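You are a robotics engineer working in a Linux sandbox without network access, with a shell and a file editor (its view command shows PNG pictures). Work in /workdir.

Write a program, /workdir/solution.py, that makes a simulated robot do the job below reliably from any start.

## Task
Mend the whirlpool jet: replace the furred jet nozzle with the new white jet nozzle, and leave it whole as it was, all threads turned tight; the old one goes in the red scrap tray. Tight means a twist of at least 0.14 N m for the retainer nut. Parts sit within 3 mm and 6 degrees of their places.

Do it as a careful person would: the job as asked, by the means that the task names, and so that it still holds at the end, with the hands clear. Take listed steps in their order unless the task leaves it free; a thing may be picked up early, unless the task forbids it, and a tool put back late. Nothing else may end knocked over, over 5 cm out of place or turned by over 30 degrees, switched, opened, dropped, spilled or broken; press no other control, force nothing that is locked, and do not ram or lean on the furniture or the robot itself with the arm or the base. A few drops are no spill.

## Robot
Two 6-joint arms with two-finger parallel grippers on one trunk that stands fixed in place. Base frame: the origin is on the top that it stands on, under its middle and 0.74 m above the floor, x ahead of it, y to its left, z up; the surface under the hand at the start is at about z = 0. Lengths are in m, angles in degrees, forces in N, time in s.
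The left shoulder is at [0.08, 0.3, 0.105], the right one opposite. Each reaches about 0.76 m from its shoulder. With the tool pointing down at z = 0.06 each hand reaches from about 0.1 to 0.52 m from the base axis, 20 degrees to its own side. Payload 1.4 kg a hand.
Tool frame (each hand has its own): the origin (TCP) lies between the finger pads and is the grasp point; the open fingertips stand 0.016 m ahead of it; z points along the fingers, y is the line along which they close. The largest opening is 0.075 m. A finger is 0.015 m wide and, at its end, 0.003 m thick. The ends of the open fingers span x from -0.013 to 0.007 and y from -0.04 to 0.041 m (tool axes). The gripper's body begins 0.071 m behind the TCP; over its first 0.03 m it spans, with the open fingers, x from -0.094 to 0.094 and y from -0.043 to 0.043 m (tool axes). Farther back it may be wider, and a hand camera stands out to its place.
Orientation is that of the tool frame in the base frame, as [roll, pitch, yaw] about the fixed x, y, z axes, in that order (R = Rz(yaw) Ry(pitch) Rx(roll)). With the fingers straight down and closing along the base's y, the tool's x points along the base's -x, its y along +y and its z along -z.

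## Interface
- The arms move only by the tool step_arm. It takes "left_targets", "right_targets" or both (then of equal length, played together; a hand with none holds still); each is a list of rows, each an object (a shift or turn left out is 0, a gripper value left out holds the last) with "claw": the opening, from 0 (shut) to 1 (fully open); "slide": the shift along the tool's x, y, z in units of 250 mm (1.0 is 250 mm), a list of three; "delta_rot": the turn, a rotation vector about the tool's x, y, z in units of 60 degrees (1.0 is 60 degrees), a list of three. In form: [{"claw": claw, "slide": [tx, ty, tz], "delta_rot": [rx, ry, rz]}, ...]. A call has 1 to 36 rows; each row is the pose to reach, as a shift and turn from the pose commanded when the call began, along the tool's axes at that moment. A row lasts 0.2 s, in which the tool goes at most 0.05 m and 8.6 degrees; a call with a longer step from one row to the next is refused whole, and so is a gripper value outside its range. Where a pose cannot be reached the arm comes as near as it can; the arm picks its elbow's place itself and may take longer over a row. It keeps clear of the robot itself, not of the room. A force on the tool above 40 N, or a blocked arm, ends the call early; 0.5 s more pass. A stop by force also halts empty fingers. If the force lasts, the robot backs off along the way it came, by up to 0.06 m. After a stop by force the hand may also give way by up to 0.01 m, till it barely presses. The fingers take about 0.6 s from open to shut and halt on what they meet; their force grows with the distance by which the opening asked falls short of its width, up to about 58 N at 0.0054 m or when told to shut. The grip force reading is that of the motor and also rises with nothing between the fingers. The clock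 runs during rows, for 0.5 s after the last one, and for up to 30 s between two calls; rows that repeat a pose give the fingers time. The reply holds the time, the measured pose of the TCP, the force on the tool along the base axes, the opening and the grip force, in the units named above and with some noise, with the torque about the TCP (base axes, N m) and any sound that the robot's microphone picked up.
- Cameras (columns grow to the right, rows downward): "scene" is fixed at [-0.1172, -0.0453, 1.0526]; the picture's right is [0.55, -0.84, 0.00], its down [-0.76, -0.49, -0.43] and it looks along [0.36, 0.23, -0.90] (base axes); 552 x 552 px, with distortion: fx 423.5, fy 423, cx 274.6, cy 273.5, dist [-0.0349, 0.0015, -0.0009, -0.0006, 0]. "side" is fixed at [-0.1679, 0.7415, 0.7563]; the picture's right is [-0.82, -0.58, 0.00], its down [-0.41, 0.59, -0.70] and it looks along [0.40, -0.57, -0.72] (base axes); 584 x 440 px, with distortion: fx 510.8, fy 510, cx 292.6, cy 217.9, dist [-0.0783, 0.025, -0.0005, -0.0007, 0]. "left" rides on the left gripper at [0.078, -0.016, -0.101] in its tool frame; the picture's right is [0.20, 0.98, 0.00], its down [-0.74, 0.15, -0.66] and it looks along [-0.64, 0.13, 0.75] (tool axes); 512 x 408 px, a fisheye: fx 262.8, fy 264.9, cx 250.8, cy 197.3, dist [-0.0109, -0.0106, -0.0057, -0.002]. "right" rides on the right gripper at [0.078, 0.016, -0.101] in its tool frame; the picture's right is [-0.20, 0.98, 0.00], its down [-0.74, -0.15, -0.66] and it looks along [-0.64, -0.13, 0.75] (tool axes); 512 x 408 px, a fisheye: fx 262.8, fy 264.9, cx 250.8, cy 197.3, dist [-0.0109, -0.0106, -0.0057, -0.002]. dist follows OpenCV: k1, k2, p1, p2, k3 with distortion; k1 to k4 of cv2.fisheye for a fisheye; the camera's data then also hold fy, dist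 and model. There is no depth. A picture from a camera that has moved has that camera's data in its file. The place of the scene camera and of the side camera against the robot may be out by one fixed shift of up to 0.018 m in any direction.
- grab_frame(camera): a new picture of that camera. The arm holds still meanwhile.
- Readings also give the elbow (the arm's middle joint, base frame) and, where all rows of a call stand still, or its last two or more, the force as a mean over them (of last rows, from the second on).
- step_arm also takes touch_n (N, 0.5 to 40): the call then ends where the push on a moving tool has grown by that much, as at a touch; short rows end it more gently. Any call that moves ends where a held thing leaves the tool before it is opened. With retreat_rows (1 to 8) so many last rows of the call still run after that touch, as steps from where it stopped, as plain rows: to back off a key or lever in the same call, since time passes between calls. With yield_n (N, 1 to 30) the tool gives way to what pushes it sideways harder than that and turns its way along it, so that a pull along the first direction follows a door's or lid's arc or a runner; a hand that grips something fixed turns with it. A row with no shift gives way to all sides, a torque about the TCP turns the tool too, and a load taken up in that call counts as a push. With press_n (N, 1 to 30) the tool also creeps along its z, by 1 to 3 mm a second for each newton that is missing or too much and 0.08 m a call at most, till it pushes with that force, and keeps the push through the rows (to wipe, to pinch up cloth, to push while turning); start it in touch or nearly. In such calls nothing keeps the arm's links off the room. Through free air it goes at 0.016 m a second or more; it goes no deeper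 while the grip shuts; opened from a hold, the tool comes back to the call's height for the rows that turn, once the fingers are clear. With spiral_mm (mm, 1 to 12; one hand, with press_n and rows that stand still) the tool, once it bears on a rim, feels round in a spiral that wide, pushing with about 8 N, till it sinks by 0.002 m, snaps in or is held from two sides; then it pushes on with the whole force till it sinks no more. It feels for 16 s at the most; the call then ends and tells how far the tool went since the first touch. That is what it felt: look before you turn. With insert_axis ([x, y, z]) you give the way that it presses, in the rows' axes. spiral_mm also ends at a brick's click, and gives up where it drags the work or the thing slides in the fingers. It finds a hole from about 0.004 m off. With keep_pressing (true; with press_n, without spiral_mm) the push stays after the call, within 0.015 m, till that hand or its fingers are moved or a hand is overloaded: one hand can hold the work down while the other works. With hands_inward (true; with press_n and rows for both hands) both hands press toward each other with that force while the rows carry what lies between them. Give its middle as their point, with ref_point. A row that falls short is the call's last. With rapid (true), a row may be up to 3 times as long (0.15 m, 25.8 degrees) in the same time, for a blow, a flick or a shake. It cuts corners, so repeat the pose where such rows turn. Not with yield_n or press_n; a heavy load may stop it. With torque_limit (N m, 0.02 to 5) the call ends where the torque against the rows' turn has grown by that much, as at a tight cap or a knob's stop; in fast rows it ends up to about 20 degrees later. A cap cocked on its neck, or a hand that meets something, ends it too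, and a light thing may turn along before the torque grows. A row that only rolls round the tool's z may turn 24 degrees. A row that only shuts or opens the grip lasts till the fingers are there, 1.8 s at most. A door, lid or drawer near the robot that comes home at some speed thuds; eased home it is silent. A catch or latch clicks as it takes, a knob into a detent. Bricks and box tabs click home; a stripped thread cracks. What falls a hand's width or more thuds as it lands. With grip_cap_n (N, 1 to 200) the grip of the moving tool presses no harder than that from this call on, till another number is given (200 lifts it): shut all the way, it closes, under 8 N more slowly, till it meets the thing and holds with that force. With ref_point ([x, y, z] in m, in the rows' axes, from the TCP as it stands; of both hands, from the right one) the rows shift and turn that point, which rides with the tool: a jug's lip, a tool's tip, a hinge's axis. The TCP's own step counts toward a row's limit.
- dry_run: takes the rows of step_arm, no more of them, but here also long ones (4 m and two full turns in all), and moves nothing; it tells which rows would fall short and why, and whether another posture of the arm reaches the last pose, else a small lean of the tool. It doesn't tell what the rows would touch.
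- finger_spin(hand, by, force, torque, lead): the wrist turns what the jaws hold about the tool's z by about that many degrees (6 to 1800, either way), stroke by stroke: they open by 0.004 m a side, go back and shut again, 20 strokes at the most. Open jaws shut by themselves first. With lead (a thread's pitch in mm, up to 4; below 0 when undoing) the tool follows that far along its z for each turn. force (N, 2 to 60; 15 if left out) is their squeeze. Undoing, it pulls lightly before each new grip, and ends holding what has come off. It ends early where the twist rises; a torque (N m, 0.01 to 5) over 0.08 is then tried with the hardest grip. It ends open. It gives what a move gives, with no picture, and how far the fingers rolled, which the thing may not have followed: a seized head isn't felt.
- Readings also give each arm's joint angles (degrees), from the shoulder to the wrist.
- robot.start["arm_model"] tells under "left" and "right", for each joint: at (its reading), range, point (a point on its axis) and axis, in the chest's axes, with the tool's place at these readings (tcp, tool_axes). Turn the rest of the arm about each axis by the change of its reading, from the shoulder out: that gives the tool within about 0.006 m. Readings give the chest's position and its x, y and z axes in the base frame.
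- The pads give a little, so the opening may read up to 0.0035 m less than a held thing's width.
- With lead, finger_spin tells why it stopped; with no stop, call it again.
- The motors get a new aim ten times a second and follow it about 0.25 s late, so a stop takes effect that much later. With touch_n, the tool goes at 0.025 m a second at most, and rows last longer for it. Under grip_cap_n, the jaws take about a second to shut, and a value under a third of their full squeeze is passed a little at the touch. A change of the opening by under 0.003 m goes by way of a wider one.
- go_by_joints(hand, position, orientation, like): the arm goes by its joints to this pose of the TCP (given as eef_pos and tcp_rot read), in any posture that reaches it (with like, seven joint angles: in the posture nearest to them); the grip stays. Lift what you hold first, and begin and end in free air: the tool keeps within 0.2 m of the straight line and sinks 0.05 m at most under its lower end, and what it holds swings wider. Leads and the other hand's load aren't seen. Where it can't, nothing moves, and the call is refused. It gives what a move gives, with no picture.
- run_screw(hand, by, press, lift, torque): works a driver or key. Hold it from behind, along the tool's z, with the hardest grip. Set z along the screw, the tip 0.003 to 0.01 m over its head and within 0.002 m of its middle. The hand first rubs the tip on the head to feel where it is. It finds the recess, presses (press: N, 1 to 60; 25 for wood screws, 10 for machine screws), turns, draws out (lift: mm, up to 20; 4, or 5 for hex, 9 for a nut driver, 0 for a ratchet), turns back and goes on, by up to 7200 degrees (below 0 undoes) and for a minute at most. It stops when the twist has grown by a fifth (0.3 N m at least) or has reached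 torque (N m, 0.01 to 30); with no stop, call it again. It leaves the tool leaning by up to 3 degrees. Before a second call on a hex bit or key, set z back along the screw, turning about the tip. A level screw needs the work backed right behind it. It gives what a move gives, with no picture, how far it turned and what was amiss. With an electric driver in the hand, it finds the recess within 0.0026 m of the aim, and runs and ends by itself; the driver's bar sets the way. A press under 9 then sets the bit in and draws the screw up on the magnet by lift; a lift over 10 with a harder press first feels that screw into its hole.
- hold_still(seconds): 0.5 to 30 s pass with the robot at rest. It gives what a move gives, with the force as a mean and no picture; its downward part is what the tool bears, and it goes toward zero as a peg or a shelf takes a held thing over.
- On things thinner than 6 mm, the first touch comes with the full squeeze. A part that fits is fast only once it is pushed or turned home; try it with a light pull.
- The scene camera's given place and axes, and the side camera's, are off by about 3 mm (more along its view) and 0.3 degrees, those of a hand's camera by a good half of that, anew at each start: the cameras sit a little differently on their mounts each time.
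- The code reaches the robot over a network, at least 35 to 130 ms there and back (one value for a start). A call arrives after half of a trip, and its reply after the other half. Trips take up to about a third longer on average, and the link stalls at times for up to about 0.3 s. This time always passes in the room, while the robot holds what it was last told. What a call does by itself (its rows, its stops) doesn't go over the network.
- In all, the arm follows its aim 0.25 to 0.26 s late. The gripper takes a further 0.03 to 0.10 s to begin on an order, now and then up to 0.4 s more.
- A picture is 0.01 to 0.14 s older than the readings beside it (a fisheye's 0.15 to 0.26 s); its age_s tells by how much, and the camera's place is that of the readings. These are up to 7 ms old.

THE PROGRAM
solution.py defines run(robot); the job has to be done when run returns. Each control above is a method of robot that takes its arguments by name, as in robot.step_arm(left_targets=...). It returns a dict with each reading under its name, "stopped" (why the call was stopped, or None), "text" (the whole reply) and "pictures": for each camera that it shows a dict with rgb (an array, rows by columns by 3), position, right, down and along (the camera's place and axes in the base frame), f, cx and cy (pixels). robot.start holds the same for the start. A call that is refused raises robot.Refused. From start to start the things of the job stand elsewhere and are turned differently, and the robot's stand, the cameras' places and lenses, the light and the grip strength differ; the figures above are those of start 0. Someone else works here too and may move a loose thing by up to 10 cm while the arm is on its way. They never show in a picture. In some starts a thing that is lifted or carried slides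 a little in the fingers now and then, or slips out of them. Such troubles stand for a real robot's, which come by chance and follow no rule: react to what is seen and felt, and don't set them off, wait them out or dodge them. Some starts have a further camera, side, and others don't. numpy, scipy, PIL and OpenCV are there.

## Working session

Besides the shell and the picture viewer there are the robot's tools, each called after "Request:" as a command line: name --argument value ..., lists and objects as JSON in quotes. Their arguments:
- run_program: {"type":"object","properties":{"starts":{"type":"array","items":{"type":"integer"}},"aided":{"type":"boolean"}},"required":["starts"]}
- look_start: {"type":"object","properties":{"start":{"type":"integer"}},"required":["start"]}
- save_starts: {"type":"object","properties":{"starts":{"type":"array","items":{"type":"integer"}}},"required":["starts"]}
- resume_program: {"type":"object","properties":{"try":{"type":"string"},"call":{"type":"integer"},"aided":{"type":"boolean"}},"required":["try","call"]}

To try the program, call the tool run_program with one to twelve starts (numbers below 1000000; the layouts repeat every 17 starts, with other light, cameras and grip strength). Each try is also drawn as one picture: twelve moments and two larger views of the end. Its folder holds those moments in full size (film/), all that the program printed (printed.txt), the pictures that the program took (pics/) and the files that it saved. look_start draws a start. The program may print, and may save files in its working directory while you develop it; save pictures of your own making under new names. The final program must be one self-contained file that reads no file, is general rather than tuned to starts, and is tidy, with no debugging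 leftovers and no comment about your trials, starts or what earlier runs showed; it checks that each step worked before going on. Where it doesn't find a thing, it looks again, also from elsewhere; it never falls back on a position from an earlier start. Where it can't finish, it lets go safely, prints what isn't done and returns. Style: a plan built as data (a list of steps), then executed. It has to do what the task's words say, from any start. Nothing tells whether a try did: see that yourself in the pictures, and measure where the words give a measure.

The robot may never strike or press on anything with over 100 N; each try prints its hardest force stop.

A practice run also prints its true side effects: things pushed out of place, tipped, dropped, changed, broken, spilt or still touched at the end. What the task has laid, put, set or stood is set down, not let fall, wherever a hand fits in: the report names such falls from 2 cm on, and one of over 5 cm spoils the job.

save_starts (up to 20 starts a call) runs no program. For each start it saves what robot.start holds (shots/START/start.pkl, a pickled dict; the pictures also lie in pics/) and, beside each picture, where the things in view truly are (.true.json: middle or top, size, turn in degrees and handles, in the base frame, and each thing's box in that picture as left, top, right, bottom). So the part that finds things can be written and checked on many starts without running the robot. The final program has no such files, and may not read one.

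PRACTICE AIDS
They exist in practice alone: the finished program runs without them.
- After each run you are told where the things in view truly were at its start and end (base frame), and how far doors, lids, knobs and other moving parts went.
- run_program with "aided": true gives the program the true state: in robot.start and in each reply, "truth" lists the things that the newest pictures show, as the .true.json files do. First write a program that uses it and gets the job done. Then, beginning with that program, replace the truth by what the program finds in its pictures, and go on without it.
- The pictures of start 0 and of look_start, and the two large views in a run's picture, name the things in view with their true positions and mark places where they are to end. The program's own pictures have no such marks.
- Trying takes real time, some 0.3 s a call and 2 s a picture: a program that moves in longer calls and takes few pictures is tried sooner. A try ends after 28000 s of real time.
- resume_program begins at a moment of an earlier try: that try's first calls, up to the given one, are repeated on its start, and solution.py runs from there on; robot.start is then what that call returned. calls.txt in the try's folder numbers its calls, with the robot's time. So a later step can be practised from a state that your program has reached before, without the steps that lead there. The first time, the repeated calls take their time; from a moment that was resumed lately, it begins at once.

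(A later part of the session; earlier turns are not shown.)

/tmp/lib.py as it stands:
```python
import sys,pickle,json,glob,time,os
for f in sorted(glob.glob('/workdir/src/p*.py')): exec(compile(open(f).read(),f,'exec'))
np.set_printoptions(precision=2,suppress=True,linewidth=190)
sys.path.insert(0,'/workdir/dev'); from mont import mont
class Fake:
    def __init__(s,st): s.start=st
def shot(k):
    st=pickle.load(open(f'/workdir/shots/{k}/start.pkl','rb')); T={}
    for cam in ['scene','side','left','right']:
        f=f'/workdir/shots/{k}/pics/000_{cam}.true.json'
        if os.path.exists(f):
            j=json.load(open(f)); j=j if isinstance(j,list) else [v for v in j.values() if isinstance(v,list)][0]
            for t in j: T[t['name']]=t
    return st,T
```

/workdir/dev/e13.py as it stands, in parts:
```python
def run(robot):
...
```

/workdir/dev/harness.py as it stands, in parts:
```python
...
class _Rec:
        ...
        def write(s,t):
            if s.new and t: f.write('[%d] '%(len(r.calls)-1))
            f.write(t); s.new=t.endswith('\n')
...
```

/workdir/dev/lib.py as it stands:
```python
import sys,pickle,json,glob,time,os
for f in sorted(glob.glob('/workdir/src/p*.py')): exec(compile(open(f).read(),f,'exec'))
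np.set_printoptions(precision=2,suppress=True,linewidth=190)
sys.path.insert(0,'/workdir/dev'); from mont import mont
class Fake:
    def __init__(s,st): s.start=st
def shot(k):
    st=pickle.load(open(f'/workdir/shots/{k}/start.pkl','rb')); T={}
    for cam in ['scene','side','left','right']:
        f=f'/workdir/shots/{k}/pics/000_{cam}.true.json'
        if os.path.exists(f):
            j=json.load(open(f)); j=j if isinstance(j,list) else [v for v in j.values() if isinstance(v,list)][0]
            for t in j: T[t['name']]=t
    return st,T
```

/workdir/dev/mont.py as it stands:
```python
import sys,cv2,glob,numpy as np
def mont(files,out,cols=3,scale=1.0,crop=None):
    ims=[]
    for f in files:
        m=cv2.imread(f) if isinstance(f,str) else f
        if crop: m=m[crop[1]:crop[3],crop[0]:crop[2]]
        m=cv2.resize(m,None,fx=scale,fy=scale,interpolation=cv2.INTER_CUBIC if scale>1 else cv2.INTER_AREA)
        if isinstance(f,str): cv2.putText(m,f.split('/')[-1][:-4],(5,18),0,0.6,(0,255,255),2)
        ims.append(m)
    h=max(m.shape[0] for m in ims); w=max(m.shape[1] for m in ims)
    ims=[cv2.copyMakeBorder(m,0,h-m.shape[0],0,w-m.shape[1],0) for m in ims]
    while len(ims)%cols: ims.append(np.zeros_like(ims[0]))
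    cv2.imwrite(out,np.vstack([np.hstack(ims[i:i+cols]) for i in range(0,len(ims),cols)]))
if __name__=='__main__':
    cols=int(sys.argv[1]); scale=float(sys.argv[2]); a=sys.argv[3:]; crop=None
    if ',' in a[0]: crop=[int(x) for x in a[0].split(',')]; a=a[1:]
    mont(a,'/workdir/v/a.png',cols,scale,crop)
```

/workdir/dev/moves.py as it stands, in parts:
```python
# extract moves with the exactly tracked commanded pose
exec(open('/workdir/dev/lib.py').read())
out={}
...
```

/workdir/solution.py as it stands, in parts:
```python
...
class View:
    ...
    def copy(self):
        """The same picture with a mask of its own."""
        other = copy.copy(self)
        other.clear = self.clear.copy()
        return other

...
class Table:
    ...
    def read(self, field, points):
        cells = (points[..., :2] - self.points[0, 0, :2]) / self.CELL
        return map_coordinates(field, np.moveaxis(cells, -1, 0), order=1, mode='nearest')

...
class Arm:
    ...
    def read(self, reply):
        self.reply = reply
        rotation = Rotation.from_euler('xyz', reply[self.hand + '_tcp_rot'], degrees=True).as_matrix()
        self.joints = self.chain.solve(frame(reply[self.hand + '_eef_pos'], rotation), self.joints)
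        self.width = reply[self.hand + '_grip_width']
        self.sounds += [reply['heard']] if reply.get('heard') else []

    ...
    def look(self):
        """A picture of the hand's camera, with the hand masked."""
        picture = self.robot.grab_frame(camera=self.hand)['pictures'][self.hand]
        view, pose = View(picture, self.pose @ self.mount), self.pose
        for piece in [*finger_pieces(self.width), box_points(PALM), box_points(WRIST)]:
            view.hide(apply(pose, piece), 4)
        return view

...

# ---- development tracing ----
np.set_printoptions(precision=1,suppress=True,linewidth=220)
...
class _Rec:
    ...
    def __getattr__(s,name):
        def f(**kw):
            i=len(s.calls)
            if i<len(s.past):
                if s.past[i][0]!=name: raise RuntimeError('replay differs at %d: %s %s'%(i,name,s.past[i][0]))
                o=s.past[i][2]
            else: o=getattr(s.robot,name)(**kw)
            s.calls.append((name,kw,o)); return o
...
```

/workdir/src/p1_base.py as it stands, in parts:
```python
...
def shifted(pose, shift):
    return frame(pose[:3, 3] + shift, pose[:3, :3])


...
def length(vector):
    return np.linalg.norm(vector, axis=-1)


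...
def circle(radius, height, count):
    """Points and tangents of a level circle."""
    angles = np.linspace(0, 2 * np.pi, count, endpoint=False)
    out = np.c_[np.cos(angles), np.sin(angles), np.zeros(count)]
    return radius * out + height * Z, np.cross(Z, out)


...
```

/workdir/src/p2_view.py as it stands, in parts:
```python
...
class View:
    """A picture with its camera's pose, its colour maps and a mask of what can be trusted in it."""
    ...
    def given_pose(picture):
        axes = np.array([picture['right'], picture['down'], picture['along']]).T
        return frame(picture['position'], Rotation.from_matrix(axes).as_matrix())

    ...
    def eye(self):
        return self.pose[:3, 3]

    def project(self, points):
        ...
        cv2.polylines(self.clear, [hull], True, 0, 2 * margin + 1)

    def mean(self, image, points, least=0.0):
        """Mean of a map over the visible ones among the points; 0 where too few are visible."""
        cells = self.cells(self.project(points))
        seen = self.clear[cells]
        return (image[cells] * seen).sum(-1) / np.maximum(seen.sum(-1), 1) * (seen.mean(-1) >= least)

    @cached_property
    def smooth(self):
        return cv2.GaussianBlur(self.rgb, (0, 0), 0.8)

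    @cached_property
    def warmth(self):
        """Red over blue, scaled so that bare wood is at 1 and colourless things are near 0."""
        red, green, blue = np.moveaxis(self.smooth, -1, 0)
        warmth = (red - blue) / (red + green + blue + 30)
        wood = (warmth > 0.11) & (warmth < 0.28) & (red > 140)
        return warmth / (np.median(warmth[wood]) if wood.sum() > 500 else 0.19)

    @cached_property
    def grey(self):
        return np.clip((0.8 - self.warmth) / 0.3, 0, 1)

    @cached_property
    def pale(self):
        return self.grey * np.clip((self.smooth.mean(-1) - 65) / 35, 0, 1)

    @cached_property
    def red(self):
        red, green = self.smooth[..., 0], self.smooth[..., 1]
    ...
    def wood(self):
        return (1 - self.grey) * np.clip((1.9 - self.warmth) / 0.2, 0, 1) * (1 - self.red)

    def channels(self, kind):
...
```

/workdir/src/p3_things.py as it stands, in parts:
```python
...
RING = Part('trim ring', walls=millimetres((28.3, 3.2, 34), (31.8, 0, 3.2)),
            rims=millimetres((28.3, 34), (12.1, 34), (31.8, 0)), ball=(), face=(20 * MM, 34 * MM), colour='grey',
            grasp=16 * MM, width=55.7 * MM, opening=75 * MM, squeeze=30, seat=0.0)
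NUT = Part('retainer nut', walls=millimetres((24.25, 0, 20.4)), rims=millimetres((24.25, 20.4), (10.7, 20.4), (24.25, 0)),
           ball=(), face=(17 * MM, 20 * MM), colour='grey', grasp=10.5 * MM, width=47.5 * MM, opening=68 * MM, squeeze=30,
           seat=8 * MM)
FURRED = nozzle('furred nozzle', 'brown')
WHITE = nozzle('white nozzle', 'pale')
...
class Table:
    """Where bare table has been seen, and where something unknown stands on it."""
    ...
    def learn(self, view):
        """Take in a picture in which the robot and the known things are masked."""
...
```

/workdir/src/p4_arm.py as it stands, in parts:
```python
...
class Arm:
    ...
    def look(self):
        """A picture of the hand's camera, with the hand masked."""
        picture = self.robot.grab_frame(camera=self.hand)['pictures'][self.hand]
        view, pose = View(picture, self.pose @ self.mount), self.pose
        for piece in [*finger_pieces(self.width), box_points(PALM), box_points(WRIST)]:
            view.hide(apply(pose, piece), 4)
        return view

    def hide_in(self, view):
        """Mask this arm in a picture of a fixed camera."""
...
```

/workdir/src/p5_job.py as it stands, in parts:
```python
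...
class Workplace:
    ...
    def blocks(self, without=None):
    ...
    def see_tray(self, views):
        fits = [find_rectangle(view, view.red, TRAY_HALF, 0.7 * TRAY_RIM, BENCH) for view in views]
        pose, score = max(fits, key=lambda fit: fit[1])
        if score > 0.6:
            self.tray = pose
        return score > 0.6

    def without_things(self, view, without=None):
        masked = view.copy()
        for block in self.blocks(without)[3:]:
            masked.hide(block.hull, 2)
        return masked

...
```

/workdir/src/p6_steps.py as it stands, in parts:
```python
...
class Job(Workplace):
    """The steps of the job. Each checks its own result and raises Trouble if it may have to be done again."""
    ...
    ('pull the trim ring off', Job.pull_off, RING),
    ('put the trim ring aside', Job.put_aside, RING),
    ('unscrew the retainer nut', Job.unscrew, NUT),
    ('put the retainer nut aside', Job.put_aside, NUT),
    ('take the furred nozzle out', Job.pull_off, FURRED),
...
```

View /workdir/start0/pics/000_scene.png

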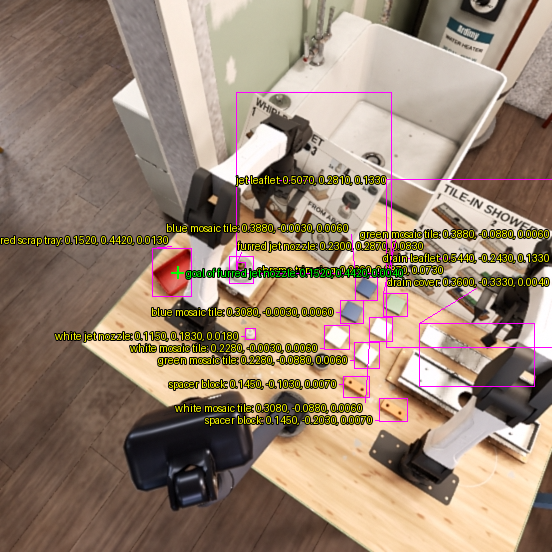

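View /workdir/start0/pics/000_side.png

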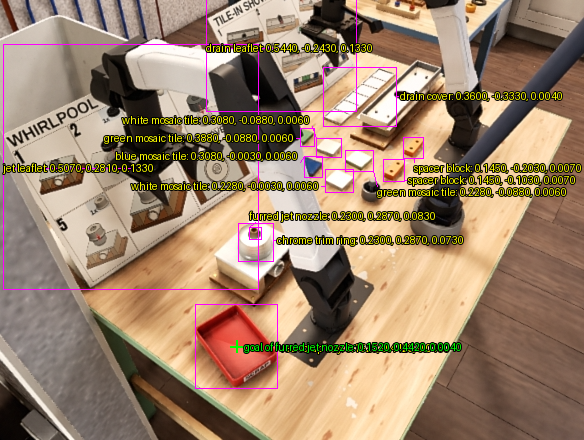

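```bash
cd /workdir; ls runs | tr '\n' ' '; cat dev/multi.py dev/show.py dev/tru.py; ls runs/013_start9; cat runs/013_start9/printed.txt | head -30; python3 - <<'E'
import json
j=json.load(open('/workdir/shots/0/pics/000_scene.true.json'))
j=j if isinstance(j,list) else [v for v in j.values() if isinstance(v,list)][0]
for t in j: print(t)
E
```

```text
002_start3 003_start3 004_start3 005_start3 006_start3 007_start3 008_start3 009_start3 010_start3 011_start8 011_start9 012_start0 012_start3 013_start0 013_start1 013_start10 013_start11 013_start12 013_start2 013_start4 013_start5 013_start6 013_start7 013_start8 013_start9 014_start3 015_start1 016_start10 017_start10 import pickle,sys,numpy as np,cv2,glob
sys.path.insert(0,'/workdir/dev')
from mont import mont
# multi.py cols scale crop|- run:idx ...   (idx: last picture at or before the call)
cols=int(sys.argv[1]); S=float(sys.argv[2]); crop=None if sys.argv[3]=='-' else [int(x) for x in sys.argv[3].split(',')]
ims=[]; cache={}
for a in sys.argv[4:]:
    r,i=a.split(':'); i=int(i); r=r.replace('_','_start')
    if r not in cache: cache={r:pickle.load(open('/workdir/runs/%s/calls.pkl'%r,'rb'))}
    c=cache[r]
    while not c[i][2].get('pictures'): i-=1
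    m=list(c[i][2]['pictures'].values())[0]['rgb'][...,::-1]
    if crop: m=m[crop[1]:crop[3],crop[0]:crop[2]]
    m=cv2.resize(m,None,fx=S,fy=S,interpolation=cv2.INTER_CUBIC if S>1 else cv2.INTER_AREA); cv2.putText(m,a.split(':')[0]+':%d'%i,(5,18),0,0.55,(0,255,255),2); ims.append(m)
mont(ims,'/workdir/v/a.png',cols,1.0)
import pickle,sys,numpy as np,cv2,glob
sys.path.insert(0,'/workdir/dev')
from mont import mont
# show.py run cols scale [crop] idx...
calls=pickle.load(open(glob.glob('/workdir/runs/%s*/calls.pkl'%sys.argv[1])[0],'rb'))
a=sys.argv[4:]; crop=None
if ',' in a[0]: crop=[int(x) for x in a[0].split(',')]; a=a[1:]
ims=[]; S=float(sys.argv[3])
for i in a:
    c=list(calls[int(i)][2]['pictures'].values())[0]; m=c['rgb'][...,::-1]
    if crop: m=m[crop[1]:crop[3],crop[0]:crop[2]]
    m=cv2.resize(m,None,fx=S,fy=S,interpolation=cv2.INTER_CUBIC if S>1 else cv2.INTER_AREA); cv2.putText(m,i,(5,18),0,0.6,(0,255,255),2); ims.append(m)
mont(ims,'/workdir/v/a.png',int(sys.argv[2]),1.0)
import pickle,sys
c=pickle.load(open('/workdir/runs/%s/calls.pkl'%sys.argv[1].replace('_','_start'),'rb')); last=None; out=[]
for i in range(int(sys.argv[3]),min(len(c),int(sys.argv[4])+1)):
    for t in c[i][2].get('truth',[]):
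        if sys.argv[2] in t['name'] and 'centre' in t:
            s='%d,%d,%d/%d/%d'%(*[round(1000*x) for x in t['centre']],t['yaw'],t['tilt'])
            if s!=last: out.append('[%d]%s'%(i,s))
            last=s
print(' '.join(out))
calls.pkl
calls.txt
film
film.png
log.txt
pics
printed.txt
solution.py
{'name': 'white jet nozzle', 'centre': [0.115, 0.183, 0.018], 'size': [0.026, 0.026, 0.036], 'yaw': -78.0, 'tilt': 0, 'foot_top_z': [0.0, 0.036], 'box': [245, 328, 255, 339]}
{'name': 'chrome trim ring', 'centre': [0.23, 0.287, 0.073], 'size': [0.064, 0.064, 0.034], 'yaw': -90.0, 'tilt': 0, 'foot_top_z': [0.056, 0.09], 'box': [229, 256, 253, 283]}
{'name': 'furred jet nozzle', 'centre': [0.23, 0.287, 0.083], 'size': [0.026, 0.026, 0.036], 'yaw': -90.0, 'tilt': 0, 'foot_top_z': [0.065, 0.101], 'box': [237, 262, 245, 270]}
{'name': 'jet scrap', 'top': [0.152, 0.442, 0.004], 'size': [0.079, 0.114], 'yaw': -107.0}
{'name': 'jet leaflet', 'centre': [0.507, 0.281, 0.133], 'size': [0.42, 0.193, 0.265], 'yaw': -98.0, 'tilt': 0, 'foot_top_z': [0.0, 0.265], 'box': [236, 92, 391, 273]}
{'name': 'drain cover', 'centre': [0.36, -0.333, 0.004], 'size': [0.298, 0.053, 0.008], 'yaw': -90.0, 'tilt': 0, 'foot_top_z': [0.0, 0.009], 'box': [419, 323, 534, 386]}
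{'name': 'drain leaflet', 'centre': [0.544, -0.243, 0.133], 'size': [0.42, 0.193, 0.265], 'yaw': -90.0, 'tilt': 0, 'foot_top_z': [0.0, 0.265], 'box': [386, 179, 560, 347]}
{'name': 'green mosaic tile', 'centre': [0.388, -0.088, 0.006], 'size': [0.045, 0.045, 0.011], 'yaw': -88.0, 'tilt': 0, 'foot_top_z': [0.0, 0.011], 'box': [383, 293, 407, 316]}
{'name': 'white mosaic tile', 'centre': [0.308, -0.088, 0.006], 'size': [0.045, 0.045, 0.011], 'yaw': -87.0, 'tilt': 0, 'foot_top_z': [0.0, 0.011], 'box': [369, 317, 392, 341]}
{'name': 'green mosaic tile', 'centre': [0.228, -0.088, 0.006], 'size': [0.045, 0.045, 0.011], 'yaw': -95.0, 'tilt': 0, 'foot_top_z': [0.0, 0.011], 'box': [354, 342, 379, 368]}
{'name': 'spacer block', 'centre': [0.145, -0.203, 0.007], 'size': [0.022, 0.058, 0.014], 'yaw': 0.0, 'tilt': 0, 'foot_top_z': [0.0, 0.014], 'box': [379, 398, 407, 421]}
{'name': 'red scrap tray', 'centre': [0.152, 0.442, 0.013], 'size': [0.085, 0.12, 0.026], 'yaw': -107.0, 'tilt': 0, 'foot_top_z': [0.0, 0.026], 'box': [152, 248, 191, 296]}
{'name': 'blue mosaic tile', 'centre': [0.388, -0.003, 0.006], 'size': [0.045, 0.045, 0.011], 'yaw': -92.0, 'tilt': 0, 'foot_top_z': [0.0, 0.011], 'box': [355, 277, 377, 300]}
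{'name': 'blue mosaic tile', 'centre': [0.308, -0.003, 0.006], 'size': [0.045, 0.045, 0.011], 'yaw': -86.0, 'tilt': 0, 'foot_top_z': [0.0, 0.011], 'box': [340, 300, 363, 323]}
{'name': 'spacer block', 'centre': [0.145, -0.103, 0.007], 'size': [0.022, 0.058, 0.014], 'yaw': 0.0, 'tilt': 0, 'foot_top_z': [0.0, 0.014], 'box': [343, 376, 369, 397]}
{'name': 'white mosaic tile', 'centre': [0.228, -0.003, 0.006], 'size': [0.045, 0.045, 0.011], 'yaw': -93.0, 'tilt': 0, 'foot_top_z': [0.0, 0.011], 'box': [324, 325, 349, 349]}
```

```bash
cd /workdir; mkdir -p data; cat > dev/replay.py <<'E'
# replay.py RUN... : replays a run offline with its own solution.py and stores the arm state at each picture
import sys,pickle,io,contextlib,numpy as np,types
for run_name in sys.argv[1:]:
    src=open(f'/workdir/runs/{run_name}/solution.py').read().split('# ---- development tracing')[0]
    mod=types.ModuleType('sol'); sys.modules['sol']=mod; G=mod.__dict__; exec(compile(src,'sol','exec'),G)
    calls=pickle.load(open(f'/workdir/runs/{run_name}/calls.pkl','rb')); recs=[]; S={'i':0,'job':None,'title':''}
    class R:
        class Refused(Exception): pass
        start=calls[0][2]
        def __getattr__(s,name):
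            def f(**kw):
                S['i']+=1; i=S['i']
                if i>=len(calls) or calls[i][0]!=name: raise RuntimeError('differs at %d'%i)
                o=calls[i][2]; j=S['job']
                if name=='grab_frame':
                    a=j.arm
                    recs.append(dict(i=i,camera=kw['camera'],title=S['title'],picture=o['pictures'][kw['camera']],truth=o.get('truth'),joints=a.joints.copy(),width=a.width,
                        held=j.held.name if j.held else None,in_hand=j.in_hand,jet=j.jet,places={p.name:v for p,v in j.places.items()},fitted=[p.name for p in j.fitted]))
                return o
            return f
    def st(t,f):
        def g(job,*p): S['job']=job; S['title']=t; return f(job,*p)
        return g
    G['PLAN']=[(s[0],st(s[0],s[1]),*s[2:]) for s in G['PLAN']]
    try:
        with contextlib.redirect_stdout(io.StringIO()): G['run'](R())
    except Exception as e: print(run_name,repr(e))
    j=S['job']
    pickle.dump(dict(start=calls[0][2],recs=recs,offsets=j.arm.offsets,mount=j.arm.mount,level_jet=j.level_jet,shifts=j.fixed_cameras),open(f'/workdir/data/{run_name}.pkl','wb'))
    print(run_name,S['i'],len(calls),len(recs),flush=True)
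E
(OMP_NUM_THREADS=1 python3 dev/replay.py 013_start{0,1,2,4,5,6} > data/a.txt 2>&1 &) ; OMP_NUM_THREADS=1 python3 dev/replay.py 013_start{7,8,9,10,11,12} > data/b.txt 2>&1; sleep 20; cat data/a.txt data/b.txt; grep -l leant runs/013*/log.txt; grep -h leant runs/013*/log.txt | cut -c1-260
```

```text
013_start0 427 428 79
013_start1 408 409 80
013_start2 383 384 86
013_start4 64 65 16
013_start5 222 223 66
013_start6 390 391 85
013_start7 169 170 26
013_start8 368 369 81
013_start9 329 330 45
013_start10 337 338 45
013_start11 353 354 77
013_start12 419 420 47
runs/013_start0/log.txt
runs/013_start1/log.txt
[118]   mv t199 n4 <[308.6 439.4  56. ] z[ 0.1 -0.5] y-150> lag [-0.1 -1.5 -0.1  0.2  0.1  0. ] F [-0.4 -1.2 -4.3] Tz 0.04 w 68.0 ['the left forearm leant on something, up to 6 N']
[121]   mv t200 n4 <[309.8 439.   88. ] z[ 0.7 -0.2] y-150> lag [-0.2 -0.9 -9.2  9.7  0.  -0.1] F [-0.7 -0.4  2.3] Tz 0.01 w 38.7 ['the left forearm leant on something, up to 11 N', 'stops so far: 1', 'stopped in row 4 (left hand): the arm was blocked; the com
[197]   mv t274 n8 <[305.4 440.4 133.3] z[-0.1  0.2] y-151> lag [-0.5  0.9 -1.   0.7  0.4  0.2] F [-0.4 -0.6 -0.2] Tz 0.00 w 67.6 ['the left forearm leant on something, up to 12 N', 'stops so far: 2', 'stopped in row 8 (left hand): the arm was blocked (forearm
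[206]   mv t281 n2 <[308.7 440.2  82.8] z[-0.1  0.1] y-150> lag [ 0.2  0.8 -0.9 -0.6  0.1  0.4] F [-7.3 -4.2 -2.9] Tz 0.00 w 67.6 ['the left forearm leant on something, up to 5 N', 'stops so far: 2']
[207]   mv t282 n4 <[308.5 441.7  47.2] z[0.4 0.1] y-151> lag [-0.2  1.4  1.1 -1.  -0.3 -0.2] F [ 0.9 -1.8  4.1] Tz 0.09 w 67.6 ['the left forearm leant on something, up to 8 N', 'stops so far: 2']
[209]   mv t283 n1 <[308.8 441.4  43.1] z[0.2 0.1] y-151> lag [-0.1  0.5  1.  -0.3 -0.   0.1] F [-1.1  1.4 -0.1] Tz 0.10 w 67.6 ['the left forearm leant on something, up to 5 N', 'stops so far: 2']
[215]   mv t291 n5 <[311.7 442.6  45. ] z[0.5 0.5] y-151> lag [-0.2 -1.4 -0.9  1.8 -0.2 -0. ] F [ 0.3 -0.1 -3.5] Tz -0.07 w 47.8 ['the left forearm leant on something, up to 7 N', 'stops so far: 2']
[217]   mv t293 n5 <[314.2 442.7 134.8] z[1.  0.9] y-151> lag [-0.3  0.7 -1.1  1.4 -0.1 -0.2] F [-3.9 -3.  -3.4] Tz -0.02 w 47.8 ['the left forearm leant on something, up to 5 N', 'stops so far: 2']
[387]   mv t569 n14 <[352.  340.1 158.3] z[0.2 0.2] y-174> lag [-60.8 -12.9  14.6  -2.1  -1.    1.9] F [ 0.9 -0.2  0.2] Tz -0.01 w 75.0 ['the left forearm leant on something, up to 12 N', 'stops so far: 1', 'stopped in row 4 (left hand): the arm was blocked (f
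```

```bash
cd /workdir; cat >> dev/lib.py <<'E'
def load(run):
    d=pickle.load(open('/workdir/data/%s.pkl'%run.replace('_','_start'),'rb'))
    job=Job(Fake(d['start'])); job.arm.offsets=d['offsets']; job.arm.mount=d['mount']; job.jet=job.level_jet=d['level_jet']; job.fixed_cameras=d['shifts']
    return job,d
class OnePic:
    def __init__(s,r,start): s.r=r; s.start=start
    def grab_frame(s,camera): return {'pictures':{camera:s.r['picture']}}
PARTS={p.name:p for p in (RING,NUT,FURRED,WHITE)}
TRUE={'trim ring':'chrome trim ring','retainer nut':'retainer nut','furred nozzle':'furred jet nozzle','white nozzle':'white jet nozzle'}
def view_of(job,r):
    a=job.arm; a.joints=r['joints']; a.width=r['width']; a.robot=OnePic(r,None)
    if r['camera']=='left': return a.look()
    v=View(r['picture'],shifted(View.given_pose(r['picture']),job.fixed_cameras[r['camera']]))
    for x in job.arms: x.hide_in(v)
    return v
def true_of(r,name):
    for t in r['truth'] or []:
        if t['name']==TRUE.get(name,name): return t
def bgr(v): return np.ascontiguousarray(np.clip(v.rgb,0,255).astype(np.uint8)[...,::-1])
E
cat > /tmp/t1.py <<'E'
exec(open('/workdir/dev/lib.py').read())
ims=[]
for k in [0,1,2,5,6,7,8,11]:
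    job,d=load('013_%d'%k)
    rs=[r for r in d['recs'] if r['title'].startswith('survey') and r['camera']!='side']
    views=[view_of(job,r) for r in rs]
    job.see_tray(views); T=job.table=Table()
    for v in views: T.learn(job.without_things(v))
    im=np.zeros(T.seen.shape+(3,),np.uint8); im[T.seen]=(60,60,60); im[T.bare]=(120,190,230); im[T.to_unknown<0]=(200,60,60)
    def px(p): c=(np.array(p[:2])-T.points[0,0,:2])/T.CELL; return int(c[1]),int(c[0])
    for b in job.blocks(): cv2.polylines(im,[cv2.convexHull(np.array([px(p) for p in b.hull]))],True,(0,255,0),1)
    for t in {t['name']+str(t['centre']):t for r in rs for t in r['truth'] if 'centre' in t}.values():
        cv2.circle(im,px(t['centre']),2,(0,0,255) if 'white jet' in t['name'] else (255,255,255),-1)
    im=np.ascontiguousarray(im[::-1,::-1][:, :260]); im=cv2.resize(im,None,fx=1.5,fy=1.5,interpolation=cv2.INTER_NEAREST); cv2.putText(im,str(k),(5,18),0,0.6,(0,255,255),2); ims.append(im)
mont(ims,'/workdir/v/a.png',4,1.0)
E
python3 /tmp/t1.py
```

```text
(no output)
```

View /workdir/v/a.png

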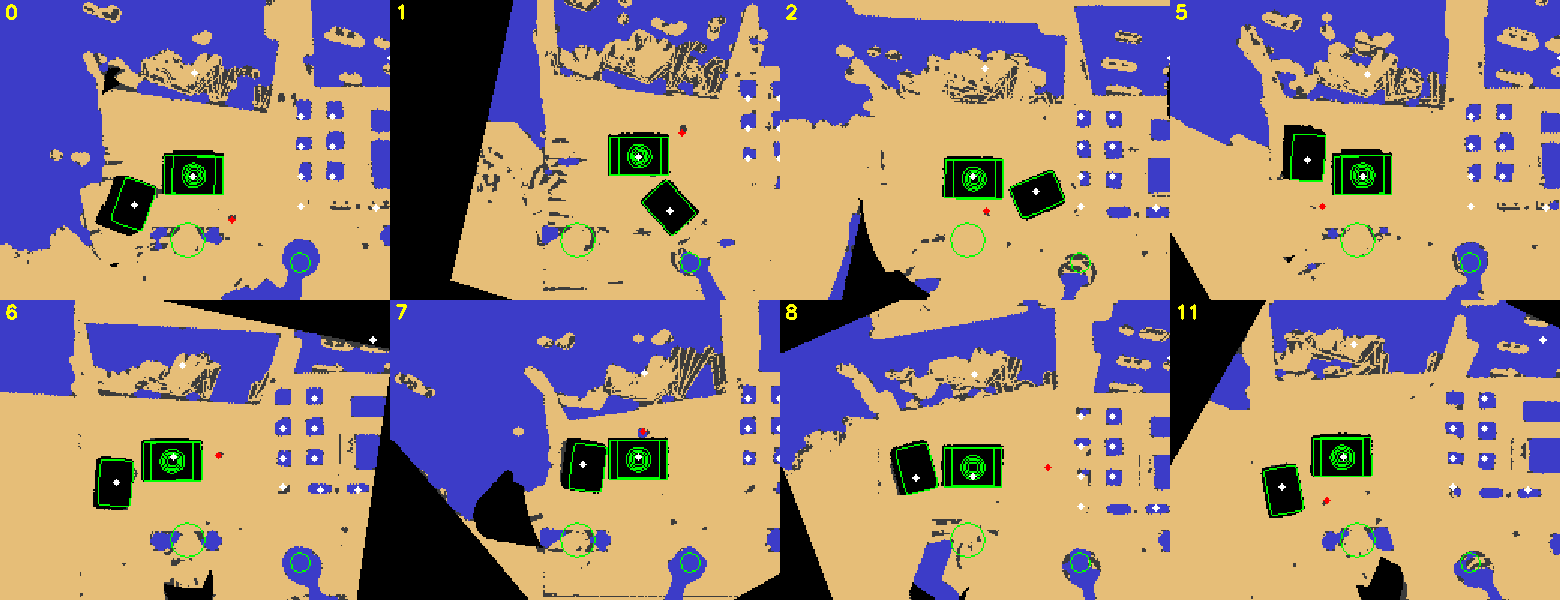

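```bash
cd /workdir; cat > /tmp/t2.py <<'E'
exec(open('/workdir/dev/lib.py').read())
ims=[]
for k in [1,2,5,11]:
    job,d=load('013_%d'%k)
    rs=[r for r in d['recs'] if r['title'].startswith('survey') and r['camera']!='side']
    for r in [rs[0],rs[1],rs[2],rs[3]]:
        v=view_of(job,r); im=bgr(v); im=cv2.resize(im,(400,320) if r['camera']=='left' else (320,320),interpolation=cv2.INTER_AREA); im=cv2.copyMakeBorder(im,0,0,0,400-im.shape[1],0); cv2.putText(im,'%d:%d'%(k,r['i']),(5,18),0,0.6,(0,255,255),2); ims.append(im)
mont(ims,'/workdir/v/a.png',4,1.0)
E
python3 /tmp/t2.py
```

```text
(no output)
```

View /workdir/v/a.png

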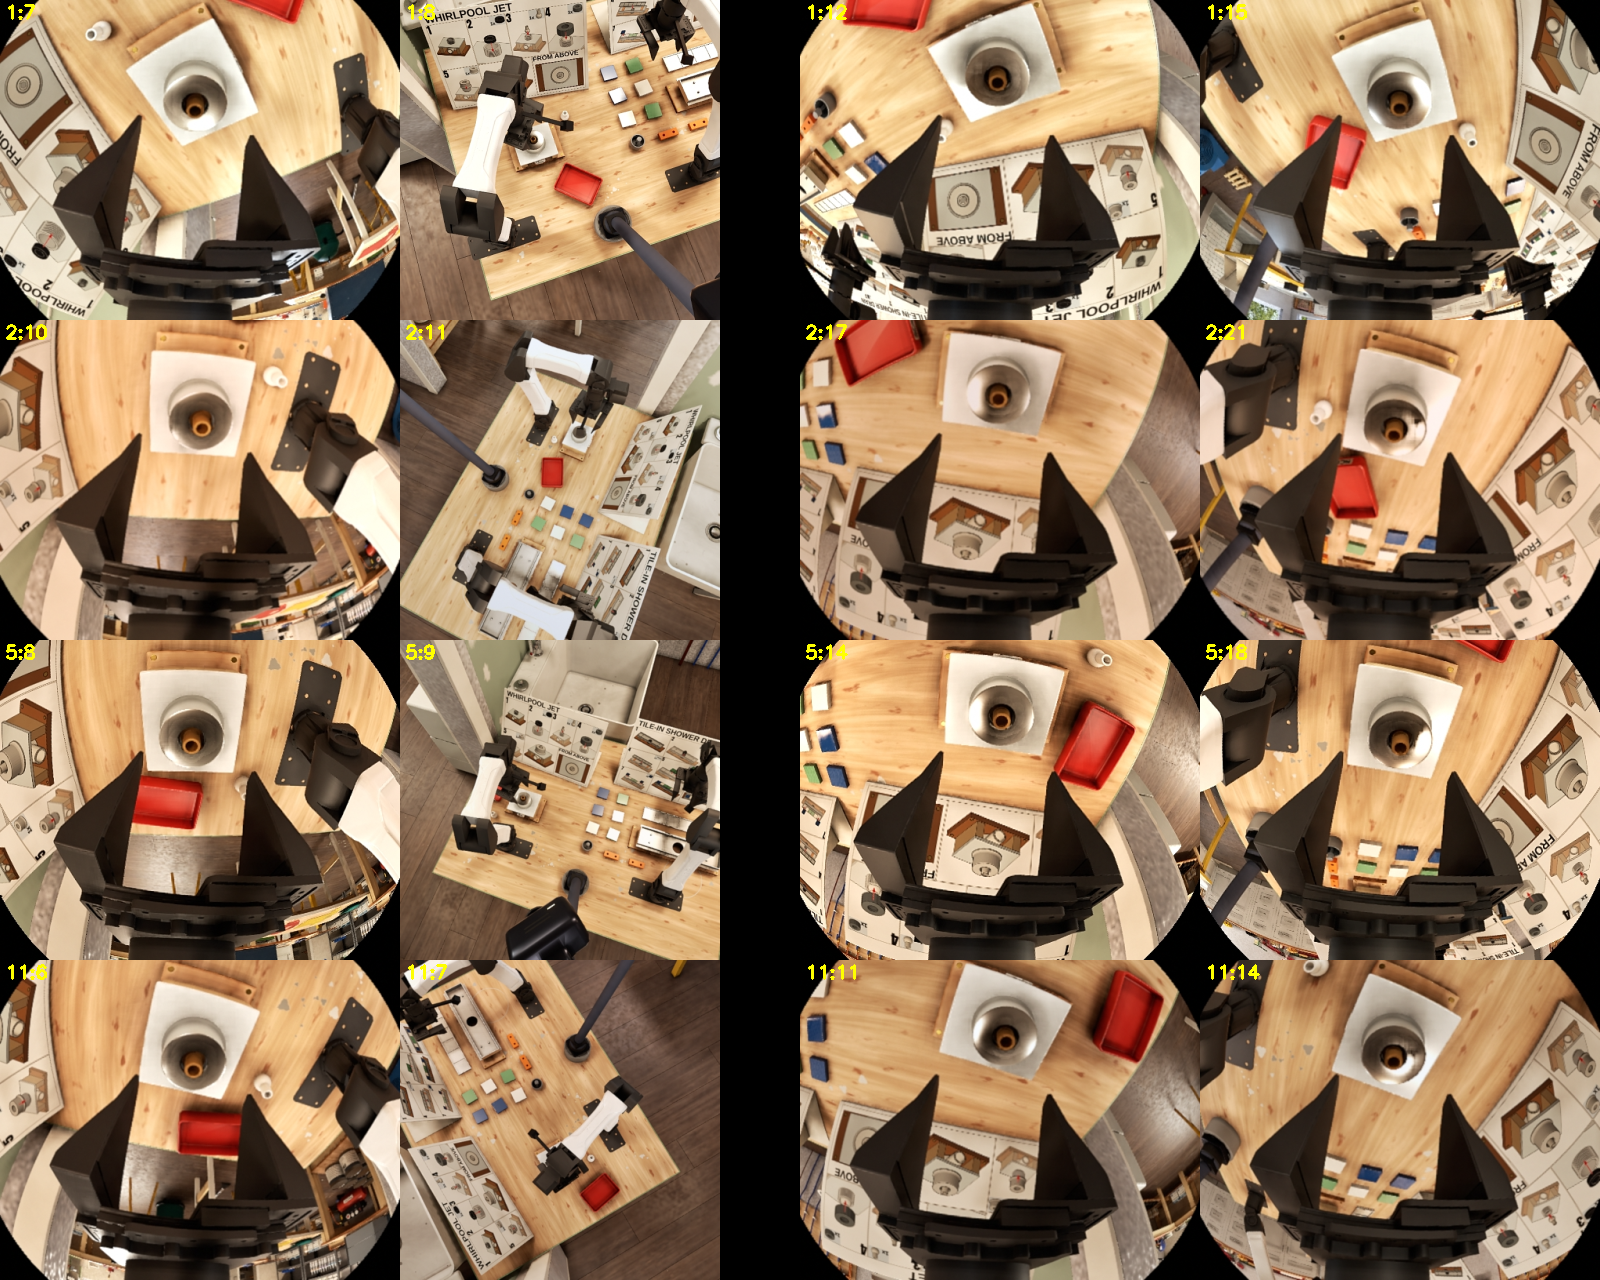

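```bash
cd /workdir; python3 - <<'E'
import re
p='/workdir/src/p2_view.py'; s=open(p).read()
old=s[s.index("    @cached_property\n    def warmth"):s.index("    @cached_property\n    def grey")]
new='''    @cached_property
    def tones(self):
        """Warmth (red over blue) and brightness, both scaled so that the bare table is at 1."""
        red, green, blue = np.moveaxis(self.smooth, -1, 0)
        warmth, brightness = (red - blue) / (red + green + blue + 30), (red + green + blue) / 3
        wood = (warmth > 0.11) & (warmth < 0.28) & (red > 140)
        if wood.sum() < 500:
            return warmth / 0.19, brightness / 160
        return warmth / np.median(warmth[wood]), brightness / np.median(brightness[wood])

    @property
    def warmth(self):
        return self.tones[0]

'''
s=s.replace(old,new)
s=s.replace("""        return (1 - self.grey) * np.clip((1.9 - self.warmth) / 0.2, 0, 1) * (1 - self.red)
""","""        return (1 - self.grey) * np.clip((self.tones[1] - 0.6) / 0.15, 0, 1) * (1 - self.red)
""")
open(p,'w').write(s)
E
cat > /tmp/t1.py <<'E'
exec(open('/workdir/dev/lib.py').read())
ims=[]
for k in [0,1,2,5,6,7,8,11]:
    job,d=load('013_%d'%k)
    rs=[r for r in d['recs'] if r['title'].startswith('survey') and r['camera']!='side']
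    views=[view_of(job,r) for r in rs]
    job.see_tray(views); T=job.table=Table()
    n=np.zeros(T.seen.shape); w=n.copy()
    for v in views:
        v=job.without_things(v)
        cells = v.cells(v.project(T.points)); steep = length((T.points - v.eye)[..., :2]) < 1.5 * v.eye[2]
        vis=(v.clear[cells]>0)&steep; n+=vis; w+=vis*v.wood[cells]
    f=w/np.maximum(n,1)
    im=np.zeros(T.seen.shape+(3,),np.uint8); im[:]=(f[...,None]*np.array([120,190,230])+(1-f[...,None])*np.array([200,60,60])); im[n==0]=0
    def px(p): c=(np.array(p[:2])-T.points[0,0,:2])/T.CELL; return int(c[1]),int(c[0])
    for b in job.blocks(): cv2.polylines(im,[cv2.convexHull(np.array([px(p) for p in b.hull]))],True,(0,255,0),1)
    for t in {t['name']+str(t['centre']):t for r in rs for t in r['truth'] if 'centre' in t}.values():
        if 'white jet' in t['name']: cv2.circle(im,px(t['centre']),7,(0,0,255),1)
    im=np.ascontiguousarray(im[::-1,::-1][:, :260]); im=cv2.resize(im,None,fx=1.5,fy=1.5,interpolation=cv2.INTER_NEAREST); cv2.putText(im,str(k),(5,18),0,0.6,(0,255,255),2); ims.append(im)
mont(ims,'/workdir/v/a.png',4,1.0)
E
python3 /tmp/t1.py
```

```text
(no output)
```

View /workdir/v/a.png

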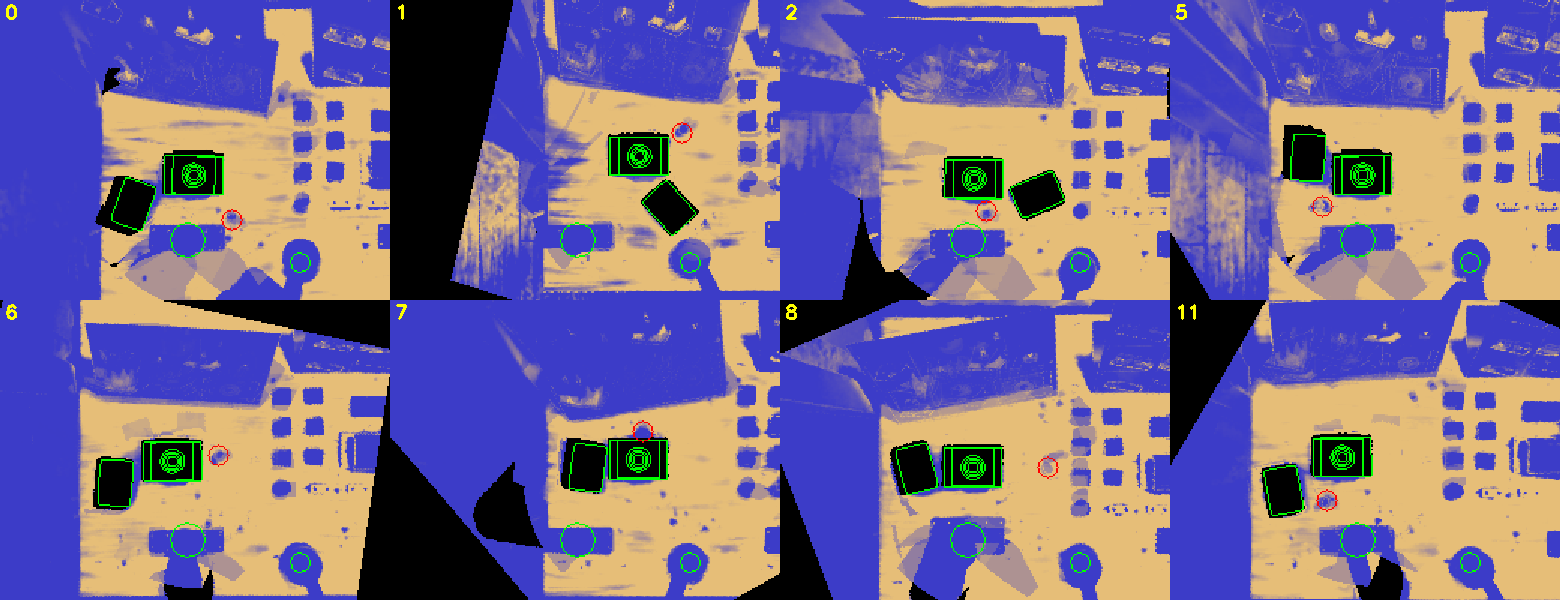

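```bash
cd /workdir; cat > /tmp/t3.py <<'E'
exec(open('/workdir/dev/lib.py').read())
ims=[]
for k in [0,1,2,5,6,8,9,10,11,12]:
    job,d=load('013_%d'%k); n=0
    for name,titles in [('trim ring',['put the trim','snap']),('retainer nut',['put the retainer'])]:
      for title in titles:
        for r in d['recs']:
            t=true_of(r,name)
            if r['camera']=='left' and r['title'].startswith(title) and t and r['held'] is None and t['centre'][2]<0.03:
                v=view_of(job,r); c=v.project(np.array(t['centre'])); im=cv2.getRectSubPix(bgr(v),(150,150),tuple(map(float,c))); cv2.putText(im,'%d:%d'%(k,r['i']),(2,12),0,0.45,(0,255,255),1); ims.append(im); break
mont(ims,'/workdir/v/a.png',8,1.2)
E
python3 /tmp/t3.py
```

```text
(no output)
```

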